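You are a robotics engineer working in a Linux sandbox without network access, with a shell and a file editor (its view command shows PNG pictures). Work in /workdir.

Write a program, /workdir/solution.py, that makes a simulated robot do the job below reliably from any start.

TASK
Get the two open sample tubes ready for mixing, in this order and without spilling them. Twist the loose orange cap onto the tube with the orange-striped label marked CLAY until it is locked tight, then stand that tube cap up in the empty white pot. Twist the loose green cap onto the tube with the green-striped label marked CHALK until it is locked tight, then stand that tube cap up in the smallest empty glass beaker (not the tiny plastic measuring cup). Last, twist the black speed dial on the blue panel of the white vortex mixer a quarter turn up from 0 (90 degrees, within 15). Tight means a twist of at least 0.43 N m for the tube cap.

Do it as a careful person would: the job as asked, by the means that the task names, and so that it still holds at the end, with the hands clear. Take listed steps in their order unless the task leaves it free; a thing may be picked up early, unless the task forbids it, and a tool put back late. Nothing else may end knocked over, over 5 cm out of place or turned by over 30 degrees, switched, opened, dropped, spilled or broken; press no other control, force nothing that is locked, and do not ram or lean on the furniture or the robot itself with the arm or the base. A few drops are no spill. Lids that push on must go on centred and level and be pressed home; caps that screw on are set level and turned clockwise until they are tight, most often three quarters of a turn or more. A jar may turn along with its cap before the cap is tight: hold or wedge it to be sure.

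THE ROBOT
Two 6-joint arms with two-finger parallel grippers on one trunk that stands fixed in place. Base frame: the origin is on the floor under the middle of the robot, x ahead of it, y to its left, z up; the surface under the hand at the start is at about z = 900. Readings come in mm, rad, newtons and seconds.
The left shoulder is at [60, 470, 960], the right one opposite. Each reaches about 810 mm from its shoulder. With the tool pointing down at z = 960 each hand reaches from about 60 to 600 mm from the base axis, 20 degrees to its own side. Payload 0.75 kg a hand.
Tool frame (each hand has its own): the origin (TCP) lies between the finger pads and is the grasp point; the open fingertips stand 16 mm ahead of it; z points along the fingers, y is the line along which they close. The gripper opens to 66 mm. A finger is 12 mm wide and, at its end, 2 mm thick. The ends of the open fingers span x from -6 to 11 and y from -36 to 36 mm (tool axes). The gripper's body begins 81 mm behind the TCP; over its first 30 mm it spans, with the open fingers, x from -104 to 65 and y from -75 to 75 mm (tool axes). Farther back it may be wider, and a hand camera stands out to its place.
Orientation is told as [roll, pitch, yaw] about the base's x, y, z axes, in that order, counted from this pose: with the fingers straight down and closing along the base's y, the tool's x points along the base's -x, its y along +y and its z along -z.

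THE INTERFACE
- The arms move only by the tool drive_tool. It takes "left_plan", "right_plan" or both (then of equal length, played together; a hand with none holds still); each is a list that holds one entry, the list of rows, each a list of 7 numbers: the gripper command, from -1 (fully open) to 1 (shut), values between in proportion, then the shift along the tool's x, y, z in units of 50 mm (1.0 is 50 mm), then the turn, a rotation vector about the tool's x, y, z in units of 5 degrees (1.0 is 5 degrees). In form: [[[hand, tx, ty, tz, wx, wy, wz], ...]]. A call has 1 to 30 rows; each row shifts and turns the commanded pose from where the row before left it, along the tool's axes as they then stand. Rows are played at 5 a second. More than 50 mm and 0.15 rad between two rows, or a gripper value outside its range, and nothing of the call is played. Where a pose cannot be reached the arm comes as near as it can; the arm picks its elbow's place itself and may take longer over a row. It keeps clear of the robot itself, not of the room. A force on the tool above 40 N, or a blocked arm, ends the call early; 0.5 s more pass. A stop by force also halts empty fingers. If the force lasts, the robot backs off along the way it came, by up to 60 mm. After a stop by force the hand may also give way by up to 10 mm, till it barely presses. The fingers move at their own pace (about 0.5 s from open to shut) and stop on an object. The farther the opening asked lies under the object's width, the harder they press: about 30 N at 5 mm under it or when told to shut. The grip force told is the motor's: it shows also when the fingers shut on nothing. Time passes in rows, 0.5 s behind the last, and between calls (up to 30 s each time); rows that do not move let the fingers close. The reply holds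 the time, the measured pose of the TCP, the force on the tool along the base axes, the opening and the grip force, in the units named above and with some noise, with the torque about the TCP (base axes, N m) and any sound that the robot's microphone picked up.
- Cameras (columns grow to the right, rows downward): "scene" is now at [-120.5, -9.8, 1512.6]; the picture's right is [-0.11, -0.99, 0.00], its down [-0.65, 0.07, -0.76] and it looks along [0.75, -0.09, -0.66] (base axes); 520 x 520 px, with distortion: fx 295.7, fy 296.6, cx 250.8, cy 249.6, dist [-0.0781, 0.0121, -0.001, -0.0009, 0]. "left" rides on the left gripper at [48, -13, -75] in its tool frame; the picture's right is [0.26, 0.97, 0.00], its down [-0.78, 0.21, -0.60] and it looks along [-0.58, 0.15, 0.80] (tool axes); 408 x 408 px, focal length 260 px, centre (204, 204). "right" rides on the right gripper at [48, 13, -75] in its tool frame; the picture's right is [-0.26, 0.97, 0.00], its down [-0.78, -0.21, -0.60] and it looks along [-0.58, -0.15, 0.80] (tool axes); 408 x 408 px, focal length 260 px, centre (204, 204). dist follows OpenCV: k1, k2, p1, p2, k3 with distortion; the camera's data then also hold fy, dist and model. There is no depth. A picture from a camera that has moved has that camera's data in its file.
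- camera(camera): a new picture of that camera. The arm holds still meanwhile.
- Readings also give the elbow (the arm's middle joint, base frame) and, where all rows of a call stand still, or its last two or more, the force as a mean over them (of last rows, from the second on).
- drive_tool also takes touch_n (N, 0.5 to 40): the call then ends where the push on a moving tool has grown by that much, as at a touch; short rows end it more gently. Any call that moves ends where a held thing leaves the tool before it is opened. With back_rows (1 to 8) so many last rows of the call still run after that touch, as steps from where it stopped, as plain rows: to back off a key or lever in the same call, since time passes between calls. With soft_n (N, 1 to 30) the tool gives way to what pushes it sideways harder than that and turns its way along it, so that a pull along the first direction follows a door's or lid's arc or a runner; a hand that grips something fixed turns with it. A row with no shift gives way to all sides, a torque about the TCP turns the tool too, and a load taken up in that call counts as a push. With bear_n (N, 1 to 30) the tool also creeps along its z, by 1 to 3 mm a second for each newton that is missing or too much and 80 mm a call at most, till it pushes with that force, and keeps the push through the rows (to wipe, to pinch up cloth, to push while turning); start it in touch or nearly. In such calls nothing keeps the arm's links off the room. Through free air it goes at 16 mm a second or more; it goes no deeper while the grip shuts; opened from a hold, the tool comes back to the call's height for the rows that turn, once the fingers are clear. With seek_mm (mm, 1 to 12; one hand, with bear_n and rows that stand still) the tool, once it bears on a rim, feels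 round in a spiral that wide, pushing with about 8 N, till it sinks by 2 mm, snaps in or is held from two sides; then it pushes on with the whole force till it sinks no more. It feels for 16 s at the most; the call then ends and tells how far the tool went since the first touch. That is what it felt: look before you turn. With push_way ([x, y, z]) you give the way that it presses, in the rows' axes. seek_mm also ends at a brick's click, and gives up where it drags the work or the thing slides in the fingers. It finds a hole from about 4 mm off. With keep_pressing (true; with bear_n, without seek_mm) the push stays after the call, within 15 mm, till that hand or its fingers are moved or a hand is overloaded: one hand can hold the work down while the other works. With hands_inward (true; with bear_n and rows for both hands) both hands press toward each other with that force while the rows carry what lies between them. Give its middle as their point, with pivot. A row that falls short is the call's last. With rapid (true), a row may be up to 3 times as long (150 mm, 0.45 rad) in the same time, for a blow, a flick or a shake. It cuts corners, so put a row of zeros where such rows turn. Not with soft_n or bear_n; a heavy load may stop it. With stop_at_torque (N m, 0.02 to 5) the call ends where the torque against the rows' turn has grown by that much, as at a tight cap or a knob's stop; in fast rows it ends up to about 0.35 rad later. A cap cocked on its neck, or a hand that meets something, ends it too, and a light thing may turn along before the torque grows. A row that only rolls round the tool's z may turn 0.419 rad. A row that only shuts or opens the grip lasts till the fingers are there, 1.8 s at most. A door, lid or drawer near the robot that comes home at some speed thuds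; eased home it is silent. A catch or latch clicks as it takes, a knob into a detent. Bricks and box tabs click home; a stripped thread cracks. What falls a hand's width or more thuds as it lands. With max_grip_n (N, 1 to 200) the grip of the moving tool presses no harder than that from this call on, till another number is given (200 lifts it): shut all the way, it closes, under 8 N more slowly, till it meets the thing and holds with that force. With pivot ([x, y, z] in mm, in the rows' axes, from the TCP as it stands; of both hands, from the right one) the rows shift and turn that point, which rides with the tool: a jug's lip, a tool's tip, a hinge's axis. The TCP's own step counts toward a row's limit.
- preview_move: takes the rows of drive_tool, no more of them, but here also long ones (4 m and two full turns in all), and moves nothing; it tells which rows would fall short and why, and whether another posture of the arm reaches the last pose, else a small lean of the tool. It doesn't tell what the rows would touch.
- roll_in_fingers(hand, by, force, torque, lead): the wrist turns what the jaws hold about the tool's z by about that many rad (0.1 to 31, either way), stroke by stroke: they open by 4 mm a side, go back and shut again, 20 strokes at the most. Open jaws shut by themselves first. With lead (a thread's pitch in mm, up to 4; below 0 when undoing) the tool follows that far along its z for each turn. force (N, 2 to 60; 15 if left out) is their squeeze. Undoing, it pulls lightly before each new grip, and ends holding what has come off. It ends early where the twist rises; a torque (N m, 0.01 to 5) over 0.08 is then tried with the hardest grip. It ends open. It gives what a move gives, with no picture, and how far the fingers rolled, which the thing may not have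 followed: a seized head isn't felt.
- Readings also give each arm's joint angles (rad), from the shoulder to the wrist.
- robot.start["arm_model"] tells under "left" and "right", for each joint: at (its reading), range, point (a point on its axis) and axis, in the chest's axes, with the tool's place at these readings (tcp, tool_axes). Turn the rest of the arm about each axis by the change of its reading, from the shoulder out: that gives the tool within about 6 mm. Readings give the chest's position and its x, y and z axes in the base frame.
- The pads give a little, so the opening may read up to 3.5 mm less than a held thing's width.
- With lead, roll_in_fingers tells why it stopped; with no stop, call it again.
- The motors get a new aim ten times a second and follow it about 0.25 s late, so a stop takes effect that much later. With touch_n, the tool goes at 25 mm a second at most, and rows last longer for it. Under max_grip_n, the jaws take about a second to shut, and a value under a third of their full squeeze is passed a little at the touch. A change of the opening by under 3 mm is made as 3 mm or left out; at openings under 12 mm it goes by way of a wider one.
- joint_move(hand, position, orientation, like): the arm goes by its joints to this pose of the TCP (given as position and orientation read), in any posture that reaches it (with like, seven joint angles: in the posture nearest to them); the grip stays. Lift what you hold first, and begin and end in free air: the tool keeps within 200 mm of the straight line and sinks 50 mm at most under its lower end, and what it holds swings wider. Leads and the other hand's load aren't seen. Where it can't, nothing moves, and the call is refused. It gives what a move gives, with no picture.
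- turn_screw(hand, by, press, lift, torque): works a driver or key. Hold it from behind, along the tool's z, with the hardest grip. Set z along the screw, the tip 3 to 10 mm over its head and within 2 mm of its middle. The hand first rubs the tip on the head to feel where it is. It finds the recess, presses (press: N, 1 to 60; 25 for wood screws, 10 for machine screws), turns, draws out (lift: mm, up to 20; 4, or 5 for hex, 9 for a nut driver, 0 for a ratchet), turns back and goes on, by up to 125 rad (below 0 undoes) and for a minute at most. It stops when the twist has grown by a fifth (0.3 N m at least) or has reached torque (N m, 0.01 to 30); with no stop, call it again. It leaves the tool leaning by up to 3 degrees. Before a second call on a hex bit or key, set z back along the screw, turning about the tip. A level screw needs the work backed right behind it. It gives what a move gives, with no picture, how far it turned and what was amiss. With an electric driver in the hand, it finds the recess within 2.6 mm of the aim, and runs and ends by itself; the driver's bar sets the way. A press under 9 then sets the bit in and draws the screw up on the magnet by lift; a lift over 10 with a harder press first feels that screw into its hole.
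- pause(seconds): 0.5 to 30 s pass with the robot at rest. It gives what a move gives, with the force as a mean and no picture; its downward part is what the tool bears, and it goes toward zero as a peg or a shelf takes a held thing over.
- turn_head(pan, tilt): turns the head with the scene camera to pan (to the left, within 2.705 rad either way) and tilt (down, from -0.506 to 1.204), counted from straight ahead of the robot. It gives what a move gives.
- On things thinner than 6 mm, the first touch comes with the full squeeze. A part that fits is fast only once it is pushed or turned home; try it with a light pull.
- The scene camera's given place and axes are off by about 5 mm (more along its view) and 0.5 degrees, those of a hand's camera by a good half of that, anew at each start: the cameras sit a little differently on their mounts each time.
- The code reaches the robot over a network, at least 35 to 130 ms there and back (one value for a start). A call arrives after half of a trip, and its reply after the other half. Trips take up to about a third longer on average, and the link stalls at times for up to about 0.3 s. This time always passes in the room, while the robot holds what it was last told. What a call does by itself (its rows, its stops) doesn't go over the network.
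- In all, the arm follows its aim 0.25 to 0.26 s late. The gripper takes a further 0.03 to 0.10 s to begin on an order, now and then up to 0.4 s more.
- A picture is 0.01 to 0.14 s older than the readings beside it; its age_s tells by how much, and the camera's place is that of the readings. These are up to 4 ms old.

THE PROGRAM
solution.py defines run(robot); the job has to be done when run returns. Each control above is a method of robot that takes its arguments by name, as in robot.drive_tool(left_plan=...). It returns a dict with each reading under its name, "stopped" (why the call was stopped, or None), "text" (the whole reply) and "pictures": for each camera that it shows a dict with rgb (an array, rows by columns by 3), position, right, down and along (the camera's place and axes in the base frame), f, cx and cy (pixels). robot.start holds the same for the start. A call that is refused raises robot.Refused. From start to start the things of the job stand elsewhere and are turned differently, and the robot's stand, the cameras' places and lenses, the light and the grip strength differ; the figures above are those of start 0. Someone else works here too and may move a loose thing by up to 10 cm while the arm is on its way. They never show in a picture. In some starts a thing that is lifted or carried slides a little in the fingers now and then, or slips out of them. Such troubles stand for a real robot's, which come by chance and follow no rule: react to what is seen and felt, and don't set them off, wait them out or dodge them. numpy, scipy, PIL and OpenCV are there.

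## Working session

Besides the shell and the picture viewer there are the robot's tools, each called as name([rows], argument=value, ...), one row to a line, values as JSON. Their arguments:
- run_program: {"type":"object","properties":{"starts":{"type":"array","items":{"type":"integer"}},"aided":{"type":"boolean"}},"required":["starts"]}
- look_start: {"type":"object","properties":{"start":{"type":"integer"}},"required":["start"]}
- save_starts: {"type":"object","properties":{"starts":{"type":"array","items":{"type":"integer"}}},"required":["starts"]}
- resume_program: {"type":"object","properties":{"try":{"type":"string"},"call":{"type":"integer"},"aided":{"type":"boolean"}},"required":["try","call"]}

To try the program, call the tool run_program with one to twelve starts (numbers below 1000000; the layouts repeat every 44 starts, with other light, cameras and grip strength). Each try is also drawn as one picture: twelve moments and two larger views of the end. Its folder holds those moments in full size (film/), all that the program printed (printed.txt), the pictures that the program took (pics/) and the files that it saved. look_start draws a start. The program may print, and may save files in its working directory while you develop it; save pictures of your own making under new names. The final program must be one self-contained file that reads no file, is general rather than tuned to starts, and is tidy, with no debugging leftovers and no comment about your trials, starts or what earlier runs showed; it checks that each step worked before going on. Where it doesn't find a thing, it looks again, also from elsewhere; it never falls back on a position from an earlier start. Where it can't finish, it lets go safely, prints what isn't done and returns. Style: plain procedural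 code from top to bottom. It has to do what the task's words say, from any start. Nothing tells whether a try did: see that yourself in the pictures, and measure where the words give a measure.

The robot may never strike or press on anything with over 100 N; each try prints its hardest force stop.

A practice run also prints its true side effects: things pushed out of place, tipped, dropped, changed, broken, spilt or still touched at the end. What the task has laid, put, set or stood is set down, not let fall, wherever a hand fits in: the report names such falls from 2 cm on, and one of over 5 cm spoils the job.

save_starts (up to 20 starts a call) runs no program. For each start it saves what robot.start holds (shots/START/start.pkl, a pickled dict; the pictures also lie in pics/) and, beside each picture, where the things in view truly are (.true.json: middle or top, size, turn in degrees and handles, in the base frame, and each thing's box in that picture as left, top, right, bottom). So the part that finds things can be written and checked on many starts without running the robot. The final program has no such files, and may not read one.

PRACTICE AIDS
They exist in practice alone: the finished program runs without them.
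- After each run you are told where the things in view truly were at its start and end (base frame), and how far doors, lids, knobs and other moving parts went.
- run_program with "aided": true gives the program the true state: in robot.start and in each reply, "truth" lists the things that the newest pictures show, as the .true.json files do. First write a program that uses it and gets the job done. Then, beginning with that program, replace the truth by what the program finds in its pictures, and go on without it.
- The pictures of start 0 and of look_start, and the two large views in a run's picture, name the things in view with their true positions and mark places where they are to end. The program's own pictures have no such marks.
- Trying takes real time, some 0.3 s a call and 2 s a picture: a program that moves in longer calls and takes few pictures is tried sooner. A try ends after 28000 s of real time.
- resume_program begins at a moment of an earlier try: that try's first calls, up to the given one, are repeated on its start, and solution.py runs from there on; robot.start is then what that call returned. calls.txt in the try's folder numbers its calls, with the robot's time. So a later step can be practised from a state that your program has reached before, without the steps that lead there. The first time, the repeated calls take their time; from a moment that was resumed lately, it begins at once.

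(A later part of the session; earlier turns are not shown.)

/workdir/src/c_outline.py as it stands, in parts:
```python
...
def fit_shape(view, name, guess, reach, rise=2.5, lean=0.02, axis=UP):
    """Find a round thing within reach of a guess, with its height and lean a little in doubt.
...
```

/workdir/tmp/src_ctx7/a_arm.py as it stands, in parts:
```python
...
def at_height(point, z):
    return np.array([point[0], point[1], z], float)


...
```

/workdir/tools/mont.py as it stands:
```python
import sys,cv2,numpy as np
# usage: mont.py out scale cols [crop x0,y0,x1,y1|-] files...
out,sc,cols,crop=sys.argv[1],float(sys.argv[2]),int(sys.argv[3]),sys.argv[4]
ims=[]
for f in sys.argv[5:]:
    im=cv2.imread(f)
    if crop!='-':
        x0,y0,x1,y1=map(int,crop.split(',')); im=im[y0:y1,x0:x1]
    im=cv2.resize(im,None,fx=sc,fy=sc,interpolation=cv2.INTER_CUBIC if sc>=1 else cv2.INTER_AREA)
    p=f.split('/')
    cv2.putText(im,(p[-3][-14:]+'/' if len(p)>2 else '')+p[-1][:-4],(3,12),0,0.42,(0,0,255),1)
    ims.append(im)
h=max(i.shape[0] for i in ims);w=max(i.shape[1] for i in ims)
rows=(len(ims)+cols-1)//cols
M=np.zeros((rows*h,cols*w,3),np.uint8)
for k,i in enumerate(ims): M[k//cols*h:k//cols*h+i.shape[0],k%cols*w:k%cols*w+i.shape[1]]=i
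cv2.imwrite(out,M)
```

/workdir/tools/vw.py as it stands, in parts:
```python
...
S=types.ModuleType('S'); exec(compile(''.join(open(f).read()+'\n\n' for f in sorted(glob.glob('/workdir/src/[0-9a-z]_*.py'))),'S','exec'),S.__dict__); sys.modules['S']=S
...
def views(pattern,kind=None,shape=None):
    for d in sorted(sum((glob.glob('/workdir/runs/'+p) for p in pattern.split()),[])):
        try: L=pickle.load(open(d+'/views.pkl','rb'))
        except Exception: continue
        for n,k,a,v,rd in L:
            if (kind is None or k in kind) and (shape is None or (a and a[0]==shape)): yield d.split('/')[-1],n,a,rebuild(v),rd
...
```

```bash
cd /workdir; cat src/e_plan.py src/z_run.py src/y_note.py
```

```text
# ---------------------------------------------------------------- planning
# A stance is (hand, veer, dip, roll): the tool heads `veer` off the line from its shoulder.
# A route is a list of poses (point, axes) joined by straight lines.

ENOUGH_ROOM = 22.0
HOPELESS = 100.0
GRASPS = {"cap": (6.5, 12), "tube": (92, 0), "capped tube": (107.5, 3)}    # height, distance ahead of the TCP
HOLD_HEIGHT, HOLD_DIP = 68.0, 0.08
VEERS = (0.3, -0.3, 0.55, -0.55, 0.8, -0.8)
FINE_VEERS = (0.3, -0.3, 0.2, -0.2, 0.4, -0.4, 0.1, -0.1, 0.5, -0.5, 0.65, -0.65, 0.8, -0.8)
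ROLLS = tuple(sorted(np.arange(-2.75, 2.8, 0.25), key=abs))


def axes_at(stance, point):
    hand, veer, dip, roll = stance
    return tool_axes(outward(hand, point) + veer, dip, roll)


def grasp_pose(name, stance, place, back=0.0, lift=0.0):
    """The pose that grasps a thing at a place, drawn back along the tool or lifted."""
    height, ahead = GRASPS[form(name)]
    axes = axes_at(stance, place)
    return place + (height + lift) * UP - (ahead + back) * axes[:, 2], axes


def reach_route(name, stance, place):
    """The two poses to look at a thing from, and the grasp."""
    if stance[2] < 1.5:
        return [grasp_pose(name, stance, place, back) for back in (150, 70, 0)]
    drawn_in = place + unit(at_height(SHOULDER[stance[0]] - place, 0)) * max(0, span(stance[0], place) - 505)
    return [grasp_pose(name, stance, drawn_in, 115), grasp_pose(name, stance, place, 30), grasp_pose(name, stance, place)]


def hold_pose(stance, place, back=0.0, lift=0.0):
    axes = axes_at(stance, place)
    return place + (HOLD_HEIGHT + lift) * UP - back * unit(at_height(axes[:, 2], 0)), axes


def watch_pose(hand, place):
    """The pose from which a hand sees a tube past the cap that it holds."""
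    axes = tool_axes(outward(hand, place), 1.1)
    return at_height(place, 1110) - 75 * unit(at_height(axes[:, 2], 0)), axes


def deliver_route(tube, stance, vessel, place):
    """From where the hand looks at a vessel, over its mouth, down into it and back along the tool."""
    above = grasp_pose(tube, stance, place, lift=SIZES[vessel][1] + 16)
    before = above[0] - 65 * unit(at_height(above[1][:, 2], 0)), above[1]
    return [before, above, grasp_pose(tube, stance, place, lift=4), grasp_pose(tube, stance, place, 45, 10)]


def thing_balls(name, foot):
    """Balls that enclose a standing thing."""
    radius, height = SIZES[form(name)]
    heights = np.linspace(height - 0.8 * radius, min(height - 0.8 * radius, radius), 5)
    return np.c_[foot + np.outer(heights, UP), [1.1 * radius] * 5]


def things_but(*names):
    return np.vstack([thing_balls(name, foot) for name, foot in state["places"].items() if name not in names + ("dial",)])


def room(hand, route, obstacles, load=None, bare=True):
    """Least margin in mm that an arm keeps along a route: to things, to the table and to its own limits.

    An empty hand comes down onto the route from high up."""
    q, least, balls = None, ENOUGH_ROOM, []
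    for point, axes in route:
        last, q = q, inverse(hand, point, axes, q)
        if q is None or (last is not None and abs(q - last).max() > 1.3):
            return -ENOUGH_ROOM
        wrist = point - HAND_LENGTH * axes[:, 2] - shoulder(hand)
        wrist_bend = np.sign(q[4]) * (q[4] - np.array([0, state["errors"][hand]["joints"][4]]))
        least = min(least, 1.7 * (598 - np.linalg.norm(wrist)), (np.hypot(*wrist[:2]) - 130) / 3,
                    150 * min(leeway(hand, q), wrist_bend.min() - 0.05))
        if load:
            height, ahead = GRASPS[form(load)]
            balls.append(np.vstack([arm_balls(hand, q), thing_balls(load, point + ahead * axes[:, 2] - height * UP)]))
        else:
            balls += [arm_balls(hand, posture) for posture in ([lifted(hand, q), q] if last is None else [q])]
    bodies = np.array(balls)[:, :len(BODY_BALLS)]
    least = min(least, (bodies[..., 2] - bodies[..., 3]).min() - TABLE + 14)
    balls = np.vstack([np.linspace(a, b, int(abs(a - b).max() / 20) + 2).reshape(-1, 4) for a, b in zip(balls, balls[1:])])
    balls = balls[balls[:, 2] - balls[:, 3] < (obstacles[:, 2] + obstacles[:, 3]).max() + ENOUGH_ROOM]
    if least < 0 or not len(balls):
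        return least
    apart = cdist(balls[:, :3], obstacles[:, :3]) - obstacles[:, 3] - balls[:, 3:]
    clutter = (state["clutter"].query(balls[:, :3], distance_upper_bound=60)[0] - balls[:, 3]).min() if bare else np.inf
    return min(least, apart.min(), clutter + 10 if clutter > 0 else 10 + 0.3 * clutter)


def cramp(*margins):
    """The cost of working with so little room."""
    return (ENOUGH_ROOM - min(margins)) ** 2 / 20 + HOPELESS * (min(margins) < 0)


def cheapest(options, cost, enough=0.5):
    """The cheapest of some options, listed by preference, and its cost."""
    best = (None, np.inf)
    for rank, option in enumerate(options):
        if best[1] < 0.1 * rank + enough:
            break
        best = min(best, (option, cost(option) + 0.1 * rank), key=lambda pair: pair[1])
    return best


def plan_shift(name, spot):
    """The best stance for carrying a thing low over the table to a spot, and its cost."""
    ends, others = (state["places"][name], spot), things_but(name)

    def cost(stance):
        total = cramp(room(stance[0], [grasp_pose(name, stance, end, lift=18) for end in ends], others, name))
        for end in ends:
            if total < HOPELESS:
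                total = max(total, cramp(room(stance[0], reach_route(name, stance, end), others)))
        return total

    dips = (1.25, 1.0) if form(name) == "cap" else (0.9, 0.7, 0.5)
    return cheapest([(hand, veer, dip, np.pi) for dip in dips for hand in HANDS for veer in VEERS
                     if max(span(hand, end) for end in ends) < 585 + 200 * np.cos(dip)], cost)


def plan_fetch(cap, place, capper, others):
    """The best stance for taking a cap from straight above, and its cost."""
    stances = [(capper, 0.0, np.pi / 2, roll) for roll in ROLLS if span(capper, place) < 570]
    return cheapest(stances, lambda stance: cramp(room(capper, reach_route(cap, stance, place), others)))


def plan_hold(tube, cap, spot, capper):
    """The best stance for holding a tube at a spot while the other hand twists, and its cost."""
    holder, others, watching = other(capper), things_but(tube, cap), inverse(capper, *watch_pose(capper, spot))
    if span(capper, spot) > 505 or span(holder, spot) > 780 or watching is None:
        return None, np.inf
    twisting = min(room(capper, [(spot + height * UP, axes_at((capper, 0, np.pi / 2, roll), spot)) for height in (150, 116)], others)
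                   for roll in (-1.6, -0.8, 0, 0.8))
    others = np.vstack([others, arm_balls(capper, watching)])
    return cheapest([(holder, veer, HOLD_DIP, 0.0) for veer in (0.0,) + VEERS],
                    lambda stance: cramp(twisting, room(holder, [hold_pose(stance, spot, 65, 12), hold_pose(stance, spot, -14)], others)))


def free_spots(name):
    """Spots on the bare table where a thing could be put, nearest first."""
    spots = np.array([[x, y, TABLE] for x in np.arange(state["edge"] + 55, 600, 25) for y in range(-350, 351, 25)])
    others = things_but(name)
    apart = (cdist(spots[:, :2], others[:, :2]) - others[:, 3]).min(1)
    spots = spots[(apart > 55) & (state["clutter"].query(spots)[0] > 45)]
    return spots[np.argsort(np.linalg.norm(spots - state["places"][name], axis=1))]


def plan_cap(tube, cap, capper):
    """How a hand best gets the cap: (cost, stance for fetching it, or else a spot and stance to carry it to first)."""
    if tube in state["capped"]:
        return 0, None, None
    place, others = state["places"][cap], things_but(cap)
    fetch, cost = plan_fetch(cap, place, capper, others)
    best = cost, fetch, None
    for spot in free_spots(cap):
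        cost = 7 + np.linalg.norm(spot - place) / 60
        if cost > min(best[0], 12 + np.linalg.norm(place - SHOULDER[capper]) / 60):
            break
        cost += 2 * plan_fetch(cap, spot, capper, others)[1]
        if cost < min(best[0], 20):
            shift, shifting = plan_shift(cap, spot)
            best = min(best, (cost + shifting, None, (cap, shift, spot)), key=lambda plan: plan[0])
    return best


def plan_capping(tube, cap):
    """The cheapest way to cap a tube: (a thing to carry elsewhere first or None, holding stance, fetching stance)."""
    place, best = state["places"][tube], (HOPELESS,)
    caps = {capper: plan_cap(tube, cap, capper) for capper in HANDS}
    for spot in [place] + list(free_spots(tube)):
        moving = 0 if spot is place else 10 + np.linalg.norm(spot - place) / 40
        for capper, (fetching, fetch, errand) in caps.items():
            cost = moving + min(fetching, 40 if moving else np.inf)
            if cost < best[0]:
                hold, holding = plan_hold(tube, cap, spot, capper)
                cost += holding * (2 if moving else 1)
            if cost < best[0] and moving:
                shift, shifting = plan_shift(tube, spot)
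                cost, errand = cost + shifting, (tube, shift, spot)
            if cost < best[0]:
                best = cost, errand, hold, fetch
    note("plan", best)
    if best[0] >= HOPELESS:
        raise Trouble(f"there is no room to cap the {tube}")
    return best[1:]


def plan_carry(tube, spot, vessel, put):
    """The best stance for taking a capped tube from a spot to a vessel and the height to carry it at, and their cost."""
    target, around, others = state["places"][vessel], things_but(tube), things_but(tube, vessel)

    def cost(option):
        take, lift = option
        total = cramp(room(put[0], reach_route(tube, take, spot), around))
        carry = [grasp_pose(tube, take, spot), grasp_pose(tube, take, spot, lift=lift),
                 grasp_pose(tube, put, target, lift=lift), deliver_route(tube, put, vessel, target)[1]]
        return total if total >= HOPELESS else total + cramp(room(put[0], carry, others, tube))

    return cheapest([((put[0], veer, *put[2:]), lift) for lift in (SIZES[vessel][1] + 16, 135)
                     for veer in VEERS if veer * put[1] > 0], cost)


def plan_delivery(tube, vessel):
    """The cheapest way to a vessel: (a carry to a nearer spot first or None, taking stance, lift, putting stance)."""
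    place, others, puts = state["places"][tube], things_but(tube, vessel), []
    for dip, hand, veer in product((0.7, 0.62, 0.55, 0.47, 0.4, 0.34, 0.28, 0.22), HANDS, FINE_VEERS):
        route = deliver_route(tube, (hand, veer, dip, np.pi), vessel, state["places"][vessel])
        cost = cramp(room(hand, route[:3], others, tube), room(hand, route[:1:-1], others))
        puts.append((cost + 4 * (0.7 - dip) + abs(abs(veer) - 0.3), (hand, veer, dip, np.pi)))
    best = (HOPELESS,)
    for spot in [place] + list(free_spots(tube)[::3]):
        moving = 0 if spot is place else 10 + np.linalg.norm(spot - place) / 40
        for putting, put in sorted(puts)[:6 if moving else None]:
            cost, errand = moving + putting, None
            if cost + 0.3 < best[0]:
                (take, lift), carrying = plan_carry(tube, spot, vessel, put)
                cost += carrying
                if cost < best[0] and moving:
                    shift, shifting = plan_shift(tube, spot)
                    cost, errand = cost + shifting, (tube, shift, spot)
                if cost < best[0]:
                    best = cost, errand, take, lift, put
    note("plan", best)
    if best[0] >= HOPELESS:
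        raise Trouble(f"there is no way to bring the {tube} to the {vessel}")
    return best[1:]


def dial_pose(stance, place, back=0.0, angle=0.0):
    """The pose that grasps the dial and has turned it by an angle; veer and dip count from its axis."""
    _, veer, dip, roll = stance
    axes = turn(PANEL[2], angle) @ tool_axes(veer, DIAL_DIP + dip, roll)
    return place + DIAL_HEIGHT * UP + 4 * PANEL[2] - (10 + back) * axes[:, 2], axes


def dial_route(stance, place, angle):
    """The two poses to look at the dial from, the grasp, the turn and the way back."""
    return ([dial_pose(stance, place, back) for back in (120, 45, 0)]
            + [dial_pose(stance, place, 0, share * angle) for share in (0.35, 0.7, 1.05)] + [dial_pose(stance, place, 45, angle)])


def plan_dial(angle):
    """The best stance for turning the dial by an angle or, where room is short, by a part of it; and that part."""
    place, others = state["places"]["dial"], things_but()
    best = (HOPELESS,)
    for strokes, veer, dip in sorted(product((1, 2, 3), np.arange(-4, 5) / 10, np.arange(-3, 4) / 10), key=np.linalg.norm):
        cost = 25 * np.hypot(veer, dip) + 5 * (strokes - 1)
        if cost < best[0]:
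            # Off the dial's axis, both fingertips have to stay equally far from the panel.
            stances = [(hand, veer, dip, 2.35 + roll) for roll in ROLLS for hand in HANDS
                       if abs(tool_axes(veer, DIAL_DIP + dip, 2.35 + roll)[:, 1] @ PANEL[2]) < 0.09]
            stance, turning = cheapest(stances, lambda s: cramp(room(s[0], dial_route(s, place, angle / strokes), others, bare=False)))
            best = min(best, (cost + turning, stance, angle / strokes), key=lambda plan: plan[0])
    note("plan", best)
    if best[0] >= HOPELESS:
        raise Trouble("there is no way to reach the dial")
    return best[1:]
# ---------------------------------------------------------------- the job

def attempt(step, *arguments):
    """Run a step; gives whether it worked."""
    try:
        step(*arguments)
        return True
    except Trouble as trouble:
        print(f"{step.__name__}: {trouble}")
        return False


def stand_clear(hand):
    """Park a hand, first setting down what it may still hold."""
    if hand not in state["parked"]:
        if state["grip"][hand] == 1 and gap(hand) > 12:
            attempt(touch_down, hand, pose(hand))
        set_grip(hand, OPENING)
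        attempt(rise, hand)
        park(hand)


def run(robot):
    state.update(robot=robot, reading=robot.start, places={}, looks={}, capped=set(), done=set(), parked=set(),
                 grip=dict.fromkeys(HANDS, -1.0), way={hand: np.zeros(6) for hand in HANDS},
                 errors={hand: {kind: 0 * doubt for kind, doubt in DOUBTS.items()} for hand in HANDS})
    call("turn_head", pan=0, tilt=0.75)
    for hand in HANDS:
        set_grip(hand, OPENING)
    steps = [("the arms aren't calibrated", calibrate)]
    for tube, cap, vessel in JOBS:
        steps += [(f"the {cap} isn't tight on the {tube}", screw_on, tube, cap),
                  (f"the {tube} doesn't stand in the {vessel}", stand_in, tube, vessel)]
    steps.append(("the dial isn't set", set_dial))
    failures = 0
    while steps and failures < 5:
        if attempt(*steps[0][1:]):
            steps, failures = steps[1:], 0
        else:
            failures += 1
        for hand in HANDS:
            attempt(stand_clear, hand)
    print("Not done: " + "; ".join(step[0] for step in steps) if steps else "Done.")
def note(*a): pass
```

```bash
cd /workdir; cat src/f_steps.py; cat exp/dev.py exp/e14.py
```

```text
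# ---------------------------------------------------------------- taking and putting

WIDTHS = {"cap": (31, 37.5), "tube": (16, 29.5), "capped tube": (30, 37.5), "dial": (23, 30)}


def measure(hand, name, reach, shape=None):
    """Bring a thing's place up to date with a hand's camera; gives its foot."""
    shape = shape or form(name)
    score, foot, _ = fit_shape(look(hand), shape, state["places"][name], reach, rise=1.2)
    if score < SURE[shape]:
        del state["places"][name]
        raise Trouble(f"the {name} isn't where it was")
    state["places"][name] = at_height(foot, TABLE)
    return state["places"][name]


def holds(hand, name):
    return WIDTHS[form(name)][0] < gap(hand) < WIDTHS[form(name)][1]


def check_hold(hand, name):
    if not holds(hand, name):
        raise Trouble(f"the {name} slipped out of the fingers")


def grip(hand, name):
    set_grip(hand, 0)
    note("grip", name, hand, gap(hand))
    if not holds(hand, name):
        raise Trouble(f"the {hand} hand didn't get hold of the {name}")


def release(hand, back=55):
    """Open a hand and draw it back along its fingers."""
    set_grip(hand, OPENING)
    point, axes = pose(hand)
    move(hand, point - back * axes[:, 2] + 8 * UP, within=6)


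def touch_down(hand, target):
    """Lower a hand toward a pose and feel for what bears it there, in short steps."""
    move(hand, target[0] + 6 * UP, target[1], within=2.5, step=10)
    for _ in range(70):
        height = pose(hand)[0][2]
        follow(hand, [(at_height(target[0], height - 3.5), target[1])])
        if pose(hand)[0][2] > height - 1.4:
            note("down", pose(hand)[0] - target[0])
            return
    raise Trouble(f"the {hand} hand finds nothing to stand on")


def close_in(name, stance):
    """Bring an open hand round a thing, measuring it on the way; gives its foot."""
    hand = stance[0]
    go_to(hand, *reach_route(name, stance, state["places"][name])[0])
    move(hand, *reach_route(name, stance, measure(hand, name, 18))[1], within=3)
    foot = measure(hand, name, 6)
    move(hand, *reach_route(name, stance, foot)[2])
    return foot


def carry(hand, name, route, trail):
    """Move a held thing through poses, which are added to its trail."""
    for target in route:
        trail.append(pose(hand))
        move(hand, *target, within=2.5, step=20)
        note("carried", name, gap(hand))
        check_hold(hand, name)


def give_up(hand, name, trail):
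    """Take a held thing back the way it came and let go; forget where a lost thing was."""
    if trail and holds(hand, name):
        for target in trail[:0:-1]:
            move(hand, *target, within=3, step=20)
        touch_down(hand, trail[0])
    else:
        state["places"].pop(name, None)
    release(hand)


def shift(name, stance, spot):
    """Carry a thing low over the table to a spot."""
    hand, trail = stance[0], []
    foot = close_in(name, stance)
    try:
        grip(hand, name)
        carry(hand, name, [grasp_pose(name, stance, end, lift=15) for end in (foot, spot)], trail)
        touch_down(hand, grasp_pose(name, stance, spot))
    except Trouble:
        give_up(hand, name, trail)
        raise
    release(hand)
    rise(hand)
    settle(name, spot)


def settle(name, place):
    """Note where the robot itself has put a thing."""
    state["places"][name] = place
    state["looks"].pop(name, None)


def prepare(plan, *names):
    """Survey and plan a step, first carrying things to where the plan wants them."""
    for _ in range(4):
        survey()
        errand, *stances = plan(*names)
        note("stances", errand, stances)
        if not errand:
            return stances
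        shift(*errand)
    raise Trouble(f"found no good place for the {names[0]}")


# ---------------------------------------------------------------- capping

FIRST_ROLL, LAST_ROLL = -2.75, 2.85
OVER_MOUTH = -3.5       # height over the rim at which a cap's edge has entered
TIGHT = 0.48            # N m, a little over what the job asks for
WRIST_FRICTION = 0.09


def roll_by(hand, angle, pace, delay=0, **options):
    """Turn a hand clockwise about its fingers' axis, after some rows at rest; gives why it was stopped."""
    count = min(int(abs(angle) / pace) + 1, 30 - delay)
    steps = [0] * delay + [np.degrees(angle / count) / 5] * count
    rows = [[state["grip"][hand], 0, 0, 0, 0, 0, step] for step in steps]
    stopped = call("drive_tool", **{hand + "_plan": [rows]}, **options)["stopped"]
    if options:
        slacken(hand)
    return stopped or ""


def twist(hand):
    """The torque with which a hand turns clockwise."""
    return -np.dot(state["reading"][hand + "_ft_torque"], as_read(hand)[2][:, 2])


def over_tube(hand, foot, height, roll):
    """The pose that points straight down from a height over a tube's foot, with the wrist rolled to an angle."""
    point = at_height(foot, TABLE + height)
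    axes = axes_at((hand, 0, np.pi / 2, 0), foot)
    return point, axes @ turn_z(roll + state["errors"][hand]["joints"][5] - posture(hand, point, axes)[5])


def wrist_roll(hand):
    return as_read(hand)[0][5]


def bear_down(hand):
    """Keep a held tube lightly pressed on the table."""
    follow(hand, [(pose(hand)[0] - 2.5 * UP, pose(hand)[1])])


def hold_tube(tube, stance, capper):
    """Grip a tube from the side, while the capping hand watches it from above; gives its foot."""
    holder = stance[0]
    swing(capper, posture(capper, *watch_pose(capper, state["places"][tube])))
    go_to(holder, *hold_pose(stance, measure(capper, tube, 18), 65, 12))
    foot = measure(capper, tube, 6)
    move(holder, *hold_pose(stance, foot, 25), within=2)
    move(holder, *hold_pose(stance, foot), within=1.2)
    set_grip(holder, 0)
    note("grip", tube, gap(holder))
    if not 20 < gap(holder) < 29:
        raise Trouble(f"the {holder} hand didn't get hold of the {tube}")
    bear_down(holder)
    swing(capper, posture(capper, *over_tube(capper, foot, RIM + 65, FIRST_ROLL)))
    return foot


def leave_tube(stance, capper, foot):
    """Take the capping hand up from a tube and the holding hand away from it."""
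    holder = stance[0]
    move(capper, at_height(pose(capper)[0], max(pose(capper)[0][2], TABLE + RIM + 65)), within=8)
    if holder not in state["parked"]:
        bear_down(holder)
        set_grip(holder, OPENING)
        move(holder, *hold_pose(stance, foot, 65, 12), within=8)
        swing(capper, posture(capper, *watch_pose(capper, foot)))
        note("picture", look(capper))
        rise(holder)
        park(holder)


def above_rim(capper, ahead):
    """How high the lower edge of a held cap, so far ahead of the TCP, is over a tube's rim."""
    return pose(capper)[0][2] - ahead - TABLE - RIM


def steer_cap(cap, capper, holder, foot, ahead):
    """Lower a held cap onto a held tube's rim, steering by the holding hand's camera; gives where the TCP is aimed."""
    rim = None
    for height in (6, 2.5, OVER_MOUTH):
        view, (point, axes) = look(holder), pose(capper)
        check_hold(capper, cap)
        score, place, axis = fit_shape(view, "rim", foot, 4, rise=0.3)
        if score > (SURE["rim"] if rim is None else 1.5 * SURE["rim"]):
            rim = place + RIM * axis
        score, edge, _ = fit_shape(view, "cap from below", point - ahead * UP, 6, rise=0.3)
        if rim is None or score < SURE["cap from below"]:
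            raise Trouble(f"can't make out the {cap} and the tube's rim")
        aim = point + at_height(rim - edge, height - above_rim(capper, ahead))
        follow(capper, [(aim, axes)])
        note("steer", aim - point, at_height(pose(capper)[0] - aim, above_rim(capper, ahead)), rim - foot)
    return aim


def seat_cap(cap, capper, holder, foot, ahead, radius):
    """Set a held cap over a held tube's mouth, sliding it lightly round if it lands on the rim; gives how high it stays."""
    move(capper, *over_tube(capper, foot, RIM + ahead + 12, FIRST_ROLL), within=2.5)
    aim, axes = steer_cap(cap, capper, holder, foot, ahead), pose(capper)[1]
    for spot in circle(aim, radius, count=8):
        if above_rim(capper, ahead) > OVER_MOUTH:
            follow(capper, [(at_height(spot, pose(capper)[0][2] - 0.5), axes)])
            note("slide", at_height(pose(capper)[0] - aim, above_rim(capper, ahead)))
    return above_rim(capper, ahead)


def run_down(cap, capper, holder, foot, ahead):
    """Spin a held cap down a held tube's thread. One that binds early or not at all is undone and set on anew."""
    for radius, torque in zip((1, 1, 1.5, 1.5, 2, 2.5), np.linspace(0.14, 0.24, 6)):
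        height, stopped = seat_cap(cap, capper, holder, foot, ahead, radius), ""
        if height <= OVER_MOUTH:
            stopped = roll_by(capper, LAST_ROLL - wrist_roll(capper), 0.17, bear_n=4, stop_at_torque=torque)
            note("run", stopped, wrist_roll(capper), twist(capper), above_rim(capper, ahead), gap(capper))
            if "torque" in stopped and wrist_roll(capper) > FIRST_ROLL + 3.6:
                return
            roll_by(capper, FIRST_ROLL - wrist_roll(capper), 0.3)
        follow(capper, [(pose(capper)[0] + 12 * UP, pose(capper)[1])])
        # A cap that rested on the rim has shown how far ahead of the TCP it really is.
        ahead += 0 if stopped else max(height, OVER_MOUTH)
        if ahead > sum(GRASPS["cap"]) + 4:
            raise Trouble(f"the {cap} has slid in the fingers")
    raise Trouble(f"the {cap} doesn't run on its thread")


def ease_off(hand):
    """Stop pressing down, so that the hand doesn't sink when it opens."""
    follow(hand, [(pose(hand)[0] + 2 * UP, pose(hand)[1])])


def wind_back(hand, cap):
    """Take a new grip on a cap, with the wrist wound back for more twisting."""
    point = pose(hand)[0]
    set_grip(hand, 54)
    move(hand, *over_tube(hand, point, point[2] + 8 - TABLE, wrist_roll(hand)), within=2)
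    roll_by(hand, -wrist_roll(hand), 0.4)
    move(hand, *over_tube(hand, point, point[2] - TABLE, 0))
    grip(hand, cap)


def tighten(cap, capper, holder):
    """Hold a tube deep in the fingers, press it on the table and slowly twist its cap until the torque says tight."""
    point, axes = pose(holder)
    for push in (12, 15, 18):
        set_grip(holder, 40)
        move(holder, point + 14 * unit(at_height(axes[:, 2], 0)), axes, within=2)
        set_grip(holder, 0)
        bear_down(holder)
        if wrist_roll(capper) > LAST_ROLL - 0.55:
            ease_off(capper)
            wind_back(capper, cap)
        stopped = roll_by(capper, min(0.8, LAST_ROLL - wrist_roll(capper)), 0.04, delay=4, bear_n=push, stop_at_torque=TIGHT)
        note("tight", stopped[:45], wrist_roll(capper), twist(capper), gap(capper), gap(holder), pose(capper)[0], np.array(state["reading"][capper + "_ft_force"]))
        check_hold(capper, cap)
        if "torque" in stopped or twist(capper) > TIGHT + WRIST_FRICTION:
            # The wrist backs off at a stop, so a last nip follows, in which the tube slips before the thread can strip.
            roll_by(capper, min(0.3, JOINT_HIGH[5] - wrist_roll(capper)), 0.04, delay=4, bear_n=12)
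            note("nip", wrist_roll(capper), twist(capper))
            return
    raise Trouble(f"the {cap} doesn't get tight")


def screw_on(tube, cap):
    """Twist a cap onto a tube with one hand while the other holds the tube."""
    hold, fetch = prepare(plan_capping, tube, cap)
    holder, capper, foot, trail = hold[0], other(hold[0]), state["places"][tube], []
    if fetch:
        cap_foot = close_in(cap, fetch)
        try:
            grip(capper, cap)
            carry(capper, cap, [reach_route(cap, fetch, cap_foot + 15 * UP)[0]], trail)
        except Trouble:
            give_up(capper, cap, trail)
            raise
    home = joints(capper)
    try:
        foot = hold_tube(tube, hold, capper)
        if fetch:
            run_down(cap, capper, holder, foot, trail[0][0][2] - TABLE)
            trail.clear()
            state["capped"].add(tube)
            state["done"].add(cap)
            del state["places"][cap]
            settle(tube, foot)
        else:
            move(capper, *over_tube(capper, foot, CAP_SEAT + sum(GRASPS["cap"]), FIRST_ROLL), within=2)
            grip(capper, cap)
        tighten(cap, capper, holder)
    finally:
        if not trail:
            ease_off(capper)
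            set_grip(capper, OPENING)
        leave_tube(hold, capper, state["places"].get(tube, foot))
        if trail:
            swing(capper, home)
            give_up(capper, cap, trail)


# ---------------------------------------------------------------- standing a tube in a vessel

def lower_into(hand, tube, vessel, stance):
    """Check that a vessel is still under a held tube, and lower the tube onto its floor."""
    _, above, down, _ = deliver_route(tube, stance, vessel, measure(hand, vessel, 8, "rim of " + vessel))
    move(hand, *above, within=3)
    for depth in (18, 32):
        follow(hand, line(pose(hand), (above[0] - depth * UP, above[1]), 8))
    note("entered", pose(hand)[0] - above[0])
    if pose(hand)[0][2] > above[0][2] - 24:
        raise Trouble(f"the {tube} doesn't go into the {vessel}")
    touch_down(hand, down)


def stand_in(tube, vessel):
    """Carry a capped tube to a vessel and stand it on the vessel's floor."""
    take, lift, put = prepare(plan_delivery, tube, vessel)
    hand, trail = put[0], []
    go_to(hand, *deliver_route(tube, put, vessel, state["places"][vessel])[0])
    move(hand, *deliver_route(tube, put, vessel, measure(hand, vessel, 18))[1], within=3)
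    target = measure(hand, vessel, 6)
    rise(hand)
    foot, above = close_in(tube, take), deliver_route(tube, put, vessel, target)[1]
    try:
        grip(hand, tube)
        carry(hand, tube, [grasp_pose(tube, take, foot, lift=lift), grasp_pose(tube, put, target, lift=lift), above], trail)
        trail.append(above)
        lower_into(hand, tube, vessel, put)
    except Trouble:
        give_up(hand, tube, trail)
        raise
    release(hand, 45)
    score = max([score for score, _ in leads_in(look(hand), tube, target, 24)], default=0)
    note("standing", score)
    rise(hand)
    if score < SURE["pattern"] and not confirm(tube, target, 1):
        del state["places"][tube]
        raise Trouble(f"the {tube} isn't seen standing in the {vessel}")
    settle(tube, target + 5 * UP)
    state["done"] |= {tube, vessel}


# ---------------------------------------------------------------- the dial

def read_dial(hand, place, reach):
    """The dial's place as a hand measures it, and how far its pointer has turned clockwise from the top."""
    view = look(hand)
    score, face, _ = fit_shape(view, "dial", place + DIAL_HEIGHT * UP, reach, axis=-PANEL[2])
    if score < SURE["dial"]:
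        del state["places"]["dial"]
        raise Trouble("the dial isn't where it was")
    angles = np.radians(np.arange(-90, 270))
    rays = np.c_[-np.sin(angles), np.cos(angles)] @ PANEL[:2]
    light = sample(np.exp(view["grey"]), project(view, face + np.arange(5, 11.1, 0.5)[:, None, None] * rays)).mean(0)
    angle = angles[np.convolve(np.tile(light, 3), np.hanning(21), "same")[360:720].argmax()]
    note("pointer", np.degrees(angle))
    return face - DIAL_HEIGHT * UP, angle


def set_dial():
    """Twist the dial until its pointer shows a quarter turn."""
    survey()
    angle = 0.0
    for _ in range(6):
        stance, stroke = plan_dial(DIAL_TURN - angle)
        note("stances", stance, stroke)
        hand, place = stance[0], state["places"]["dial"]
        park(other(hand))
        go_to(hand, *dial_pose(stance, place, 120))
        place, _ = read_dial(hand, place, 18)
        move(hand, *dial_pose(stance, place, 45), within=3)
        place, angle = read_dial(hand, place, 6)
        stroke = np.clip(DIAL_TURN - angle, min(stroke, 0) - 0.1, max(stroke, 0) + 0.1)
        move(hand, *dial_pose(stance, place))
        try:
            grip(hand, "dial")
            follow(hand, [dial_pose(stance, place, 0, share * stroke) for share in np.linspace(0, 1, 20)[1:]])
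        finally:
            release(hand, 45)
        _, angle = read_dial(hand, place, 6)
        rise(hand)
        if abs(angle - DIAL_TURN) < 0.12:
            return
    raise Trouble("the dial doesn't come to a quarter turn")
import os, traceback
_run, _n = run, [0]
def _fmt(x):
    if isinstance(x, dict): return ''
    if isinstance(x, np.ndarray): return np.array2string(x, precision=3 if abs(x).max() <= 1 else 1, suppress_small=True, separator=',', max_line_width=999).replace(' ', '').replace('\n', '')
    if isinstance(x, (float, np.floating)): return '%.2f' % x
    if isinstance(x, (tuple, list)): return '(' + ' '.join(map(_fmt, x)) + ')'
    return str(x)[:90]
_views = []
def note(kind, *a):
    tag = ''
    views = [x for x in a if isinstance(x, dict)]
    if views:
        v = views[0]; _n[0] += 1; tag = '#%d' % _n[0]
        im = np.clip(np.exp(v['colours']) - 12, 0, 255).astype(np.uint8)[..., ::-1].copy()
        _views.append((_n[0], kind, [x for x in a if not isinstance(x, dict)], dict({k: x for k, x in v.items() if k not in ('colours', 'grey', 'open')}, rgb=im[..., ::-1].copy(), open=v['open'].astype(np.uint8)), {k: x for k, x in state['reading'].items() if k not in ('pictures', 'text')}))
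        if kind == 'measure':
            for p in outline(v, SHAPES[a[0]], a[3][None], a[4][None]).reshape(-1, 2)[::2]:
                if 0 <= p[0] < 407 and 0 <= p[1] < 407: im[int(round(p[1])), int(round(p[0]))] = (0, 0, 255)
        if kind == 'survey':
            for nm, p in state['places'].items(): cv2.drawMarker(im, tuple(int(x) for x in project(v, p)), (0, 0, 255), 0, 6)
            a = [nm[:5] + _fmt(np.round(p[:2])) for nm, p in state['places'].items()]
        os.makedirs('dbg', exist_ok=True); cv2.imwrite('dbg/%d.png' % _n[0], im)
    with open('dbg.txt', 'a') as f: f.write('%d/%.0f %s%s %s\n' % (state['robot'].count, state['reading']['clock'], kind, tag, ' '.join(map(_fmt, a))))
class Counter:
    def __init__(s, r): s.r, s.start, s.Refused, s.count, s.log = r, r.start, r.Refused, 0, []
    def __getattr__(s, n):
        def f(**k):
            r = getattr(s.r, n)(**k); s.count += 1
            s.log.append((n, k, {a: b for a, b in r.items() if a != 'pictures'}))
            if n != 'camera':
                x = [l for l in r['text'].split('\n') if l and not l.startswith(('left_', 'right_', 'chest', 'head', 'clock')) and 'joints allow' not in l and not l.startswith('stops so far')]
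                if x or r['stopped']: note('reply', n, r['stopped'], *x)
            return r
        return f
def attempt(step, *arguments):
    if step not in (stand_clear, rise):
        note('STEP', step.__name__, arguments)
        pickle.dump({k: v for k, v in state.items() if k not in ('robot', 'reading')}, open('state_%d.pkl' % state['robot'].count, 'wb'))
    try:
        step(*arguments); return True
    except (Trouble, state['robot'].Refused) as trouble:
        note('TROUBLE', step.__name__, str(trouble)); print(step.__name__, str(trouble)[:150]); return False
_follow, _moves = follow, []
def follow(hand, poses, **o):
    q0, w0, p0 = joints(hand), state['way'][hand].copy(), pose(hand)
    r = _follow(hand, poses, **o)
    _moves.append((state['robot'].count, hand, p0, poses[-1], pose(hand), w0, state['way'][hand].copy(), q0, len(poses), r))
    return r
def run(robot):
    c = Counter(robot)
    try: _run(c)
    except Exception: note('CRASH'); print(traceback.format_exc()[-900:])
    finally: pickle.dump(_views, open('views.pkl', 'wb')); pickle.dump(_moves, open('moves.pkl', 'wb')); pickle.dump(c.log, open('log.pkl', 'wb'))
_rng = [None]; _todo = []
def _nudge(name):
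    spots = free_spots(name); d = np.linalg.norm(spots - state['places'][name], axis=1)
    near = spots[(d > 20) & (d < 70)]
    spot = near[_rng[0].integers(len(near))] if len(near) else state['places'][name] + [-25, 0, 0]
    note('INJECT', name, spot - state['places'][name]); state['places'][name] = spot
def _due(tag):
    if tag in _todo: _todo.remove(tag); return True
_close_in, _hold_tube, _lower_into, _prepare = close_in, hold_tube, lower_into, prepare
def close_in(name, stance):
    if _due(form(name)): _nudge(name)
    return _close_in(name, stance)
def hold_tube(tube, stance, capper):
    if _due('hold'): _nudge(tube)
    if _due('drop'):
        swing(capper, posture(capper, *watch_pose(capper, state["places"][tube] + [-60, 0, 0])))
        note('INJECT', 'drop'); set_grip(capper, 45); set_grip(capper, 0)
    return _hold_tube(tube, stance, capper)
def lower_into(hand, tube, vessel, stance):
    if _due('lower'):
        _nudge(vessel); move(hand, *deliver_route(tube, stance, vessel, state['places'][vessel])[1], within=3)
    return _lower_into(hand, tube, vessel, stance)
def prepare(plan, *names):
    r = _prepare(plan, *names)
    if plan is plan_delivery and _due(names[1]): _nudge(names[1])
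    return r
_run2 = run
def run(robot):
    _rng[0] = np.random.default_rng(int(abs(robot.start['left_position'][0]) * 1000) + int(np.asarray(robot.start['pictures']['scene']['rgb']).sum()))
    _todo[:] = [['cap', 'beaker', 'lower', 'tube'], ['hold', 'capped tube', 'pot'], ['hold', 'lower', 'cap', 'beaker'], ['drop', 'capped tube']][_rng[0].integers(4)]
    _run2(robot)
```

```bash
cd /workdir; cat tools/lg.sh tools/sum.sh tools/vw.py; ls runs | grep ^043; grep -n -E "INJECT|TROUBLE|STEP|rim of|entered|down|standing|measure.* (pot|beaker)" runs/043_start4401/dbg.txt | cut -c1-170
```

```text
#!/bin/bash
# lg.sh run from to : compact log
awk -F/ -v a=${2:-0} -v b=${3:-99999} '$1>=a && $1<=b' /workdir/runs/$1/dbg.txt | grep -v -E " (reply [a-z_]* None stops so far|same .* (1.00|0.9[0-9])$|lead |plan |carried )" | sed -E 's/(measure#[0-9]+ .* [0-9.-]+ \[[^]]*\] \[[^]]*\]) \[[^]]*\]$/\1/; s/,(1\.|0\.99[0-9]*)\]/]/; s/stopped in row ([0-9]+) \(([a-z]+) hand\): the torque grew[^)]*$/torque stop \1/' | cut -c1-${W:-150}
#!/bin/bash
# sum.sh 039 : one compact digest per start
for d in /workdir/runs/$1_start*; do echo "== $(basename $d)"; grep -E "TROUBLE|CRASH| tight | run | swing |standing|pointer|reply .*(force|blocked|left the|thud|crack)" $d/dbg.txt | sed -E 's/stopped in row ([0-9]+) \(([a-z]+) hand\): the torque gr[a-z ;]*/T\1 /' | cut -c1-${W:-110}; echo "slides $(grep -c ' slide ' $d/dbg.txt) steers $(grep -c ' steer ' $d/dbg.txt)"; done
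import sys,pickle,glob,cv2,numpy as np,time
sys.path.insert(0,'/workdir'); sys.path.insert(0,'/workdir/dev')
import importlib.util,subprocess,types
S=types.ModuleType('S'); exec(compile(''.join(open(f).read()+'\n\n' for f in sorted(glob.glob('/workdir/src/[0-9a-z]_*.py'))),'S','exec'),S.__dict__); sys.modules['S']=S
np.set_printoptions(precision=1,suppress=True,linewidth=180)
def rebuild(v):
    v=dict(v); v['colours']=np.log(v['rgb'].astype(np.float32)+12); v['grey']=v['colours'].mean(2); v['open']=v['open'].astype(np.float32); return v
def views(pattern,kind=None,shape=None):
    for d in sorted(sum((glob.glob('/workdir/runs/'+p) for p in pattern.split()),[])):
        try: L=pickle.load(open(d+'/views.pkl','rb'))
        except Exception: continue
        for n,k,a,v,rd in L:
            if (kind is None or k in kind) and (shape is None or (a and a[0]==shape)): yield d.split('/')[-1],n,a,rebuild(v),rd
def draw(v,shape=None,foot=None,tip=None,text='',axis=None):
    im=v['rgb'][...,::-1].copy()
    if shape is not None:
        f,ax=S.apparent(v,np.r_[foot,tip][None],S.UP if axis is None else axis)
        for p in S.outline(v,S.SHAPES[shape] if isinstance(shape,str) else shape,f,ax).reshape(-1,2):
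            if 0<=p[0]<407 and 0<=p[1]<407: im[int(round(p[1])),int(round(p[0]))]=(255,0,255)
    cv2.putText(im,text,(3,12),0,.45,(0,0,255),1); return im
def grid(ims,cols,out='/workdir/tmp/a.png',scale=1):
    ims=[cv2.resize(i,None,fx=scale,fy=scale,interpolation=cv2.INTER_CUBIC if scale>1 else cv2.INTER_AREA) for i in ims]
    while len(ims)%cols: ims.append(ims[0]*0)
    cv2.imwrite(out,np.vstack([np.hstack(ims[i:i+cols]) for i in range(0,len(ims),cols)]))
043_start4400
043_start4401
043_start4402
043_start4403
043_start4412
043_start4425
043_start4433
043_start4434
1:3/3 STEP calibrate ()
40:44/101 STEP screw_on (CLAY tube orange cap)
44:50/118 measure#36 pot  0.80 [549.3,-108.3,901.2] [0.01,0.007,1.] [552.,-107.5,900.]
55:69/164 measure#39 beaker  0.47 [606.3,103.5,900.1] [-0.011,0.003,1.] [604.,105.,900.]
60:70/171 INJECT orange cap [-29.3,39.,-0.]
62:73/176 TROUBLE screw_on the orange cap isn't where it was
63:76/182 STEP screw_on (CLAY tube orange cap)
100:130/268 STEP stand_in (CLAY tube pot)
108:135/277 measure#56 pot  0.92 [551.1,-107.6,900.4] [0.01,0.003,1.] [549.3,-108.3,900.]
109:137/279 measure#57 pot  0.79 [554.2,-107.,900.] [-0.009,0.,1.] [551.1,-107.6,900.]
116:148/296 INJECT pot [25.8,32.,0.]
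117:150/297 measure#60 rim of pot  0.58 [583.6,-65.,899.9] [-0.015,-0.016,1.] [580.,-75.,900.]
118:153/301 entered [0.4,0.9,-31.6]
119:160/308 down [0.1,-0.6,-4.6]
120:163/310 standing 0.33
122:170/323 STEP screw_on (CHALK tube green cap)
129:172/323 INJECT CHALK tube [-57.8,11.,0.]
131:175/331 TROUBLE screw_on the CHALK tube isn't where it was
132:178/340 STEP screw_on (CHALK tube green cap)
146:201/369 down [1.9,-1.1,-0.9]
175:266/471 STEP stand_in (CHALK tube beaker)
180:268/471 INJECT beaker [-26.3,-28.5,0.]
181:271/480 measure#80 beaker  0.04 [577.4,59.6,900.] [0.002,0.004,1.] [580.,75.,900.]
182:271/480 TROUBLE stand_in the beaker isn't where it was
183:274/489 STEP stand_in (CHALK tube beaker)
186:280/500 measure#81 beaker  0.47 [606.2,103.1,900.3] [-0.007,0.007,1.] [604.,105.,900.]
191:284/515 measure#83 beaker  0.67 [607.4,102.9,900.3] [-0.015,0.006,1.] [606.2,103.1,900.]
192:286/517 measure#84 beaker  0.55 [608.1,102.4,901.7] [-0.006,0.01,1.] [607.4,102.9,900.]
199:306/543 measure#87 rim of beaker  0.47 [607.4,103.2,899.7] [-0.016,-0.008,1.] [608.1,102.4,900.]
200:308/546 entered [1.6,2.8,-33.6]
201:315/553 down [0.4,1.3,2.2]
202:318/556 standing 0.95
203:321/565 STEP set_dial ()
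```

```bash
cd /workdir; grep -n -E "INJECT|TROUBLE|STEP|rim of|entered|down|standing|measure.* (pot|beaker)" runs/043_start4412/dbg.txt | cut -c1-170; grep -h "rim of" runs/04[12]_*/dbg.txt | awk '{print $3,$4,$5,$6}' | sort | awk '{printf "%s:%s ", $3, $4}'
```

```text
1:3/3 STEP calibrate ()
40:43/102 STEP screw_on (CLAY tube orange cap)
44:49/119 measure#36 pot  0.74 [641.4,-135.9,901.5] [0.012,-0.003,1.] [640.,-132.5,900.]
55:66/163 measure#39 beaker  0.49 [583.4,67.6,898.8] [-0.003,-0.005,1.] [580.,70.,900.]
60:67/170 INJECT CLAY tube [-26.6,59.5,0.]
62:70/176 TROUBLE screw_on the CLAY tube isn't where it was
63:73/183 STEP screw_on (CLAY tube orange cap)
80:95/223 down [0.8,1.2,-2.1]
89:102/234 INJECT orange cap [-33.7,12.6,-0.]
91:105/239 TROUBLE screw_on the orange cap isn't where it was
92:108/246 STEP screw_on (CLAY tube orange cap)
127:159/330 STEP stand_in (CLAY tube pot)
135:164/338 measure#62 pot  0.87 [644.,-135.3,900.8] [0.008,-0.001,1.] [641.4,-135.9,900.]
136:166/340 measure#63 pot  0.74 [647.6,-134.2,900.2] [-0.02,-0.011,1.] [644.,-135.3,900.]
143:179/359 INJECT pot [-57.6,-15.8,0.]
144:182/362 measure#66 rim of pot  0.22 [583.5,-151.1,899.9] [0.007,-0.026,1.] [590.,-150.,900.]
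145:190/373 down [0.4,1.6,-1.4]
146:192/376 TROUBLE stand_in the pot isn't where it was
147:195/385 STEP stand_in (CLAY tube pot)
153:201/397 measure#67 pot  0.78 [642.2,-135.1,901.1] [0.008,-0.008,1.] [640.,-132.5,900.]
158:205/412 measure#69 pot  0.86 [643.7,-135.1,900.8] [0.01,-0.007,1.] [642.2,-135.1,900.]
159:208/415 measure#70 pot  0.79 [647.3,-132.9,900.2] [-0.013,-0.028,1.] [643.7,-135.1,900.]
166:226/437 measure#73 rim of pot  0.96 [646.2,-135.,900.] [-0.002,-0.006,1.] [647.3,-132.9,900.]
167:233/444 entered [-0.2,1.2,-31.6]
168:238/450 down [1.8,0.6,-2.1]
169:242/454 standing 0.83
170:245/463 STEP screw_on (CHALK tube green cap)
202:298/549 STEP stand_in (CHALK tube beaker)
207:300/549 INJECT beaker [11.6,-17.6,0.]
208:303/557 measure#87 beaker  0.54 [583.1,67.2,899.] [0.008,0.007,1.] [595.,50.,900.]
209:305/559 measure#88 beaker  0.62 [583.3,67.5,900.9] [0.004,0.001,1.] [583.1,67.2,900.]
216:319/580 measure#91 rim of beaker  0.55 [587.4,70.1,899.8] [-0.018,-0.012,1.] [583.3,67.5,900.]
217:322/584 entered [-0.7,-1.,-32.3]
218:327/589 down [0.509,-0.665,-0.341]
219:331/593 standing 0.94
220:334/602 STEP set_dial ()
beaker:0.41 beaker:0.42 beaker:0.42 beaker:0.45 beaker:0.48 beaker:0.48 beaker:0.50 beaker:0.52 beaker:0.53 beaker:0.53 beaker:0.53 beaker:0.55 beaker:0.55 beaker:0.55 beaker:0.56 beaker:0.56 beaker:0.57 beaker:0.59 beaker:0.61 beaker:0.61 beaker:0.62 beaker:0.67 beaker:0.68 beaker:0.68 pot:0.88 pot:0.88 pot:0.91 pot:0.91 pot:0.91 pot:0.92 pot:0.92 pot:0.93 pot:0.93 pot:0.93 pot:0.93 pot:0.94 pot:0.94 pot:0.94 pot:0.94 pot:0.95 pot:0.95 pot:0.95 pot:0.95 pot:0.95 pot:0.95 pot:0.95 pot:0.96 pot:0.96 pot:0.96 
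```

```bash
cd /workdir; python3 tools/mont.py tmp/a.png 1 4 - runs/043_start4401/dbg/60.png runs/043_start4412/dbg/66.png runs/043_start4412/dbg/73.png runs/043_start4412/dbg/91.png; cat > tmp/t1.py <<'E'
import sys; sys.path.insert(0,'/workdir/tools')
from vw import *
rng=np.random.default_rng(0)
for shape in ('rim of pot','rim of beaker'):
    tr,fa=[],[]
    for d,n,a,v,rd in views('039* 040* 041* 042*',('measure',),shape):
        tr.append(a[1])
        for k in range(4):
            ang=rng.uniform(0,6.28); r=rng.uniform(20,70)
            g=S.at_height(a[2],900)+[r*np.cos(ang),r*np.sin(ang),0]
            s,f,_=S.fit_shape(v,shape,g,8,rise=1.2)
            if np.linalg.norm(f[:2]-a[2][:2])>8: fa.append(s)
    print(shape,np.round(np.sort(tr)[:8],2).tolist(),len(tr),'false',np.round(np.sort(fa)[::-1][:25],2).tolist(),len(fa))
E
OMP_NUM_THREADS=1 OPENBLAS_NUM_THREADS=1 python3 tmp/t1.py
```

```text
rim of pot [0.86, 0.87, 0.88, 0.88, 0.89, 0.91, 0.91, 0.91] 33 false [0.89, 0.88, 0.88, 0.85, 0.74, 0.71, 0.68, 0.66, 0.66, 0.66, 0.64, 0.62, 0.62, 0.61, 0.59, 0.56, 0.55, 0.53, 0.53, 0.51, 0.49, 0.49, 0.48, 0.47, 0.45] 126
rim of beaker [0.41, 0.42, 0.42, 0.44, 0.45, 0.48, 0.48, 0.49] 32 false [0.63, 0.6, 0.59, 0.58, 0.56, 0.49, 0.48, 0.45, 0.36, 0.3, 0.29, 0.26, 0.22, 0.2, 0.19, 0.19, 0.18, 0.18, 0.16, 0.15, 0.15, 0.15, 0.14, 0.14, 0.14] 127
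```

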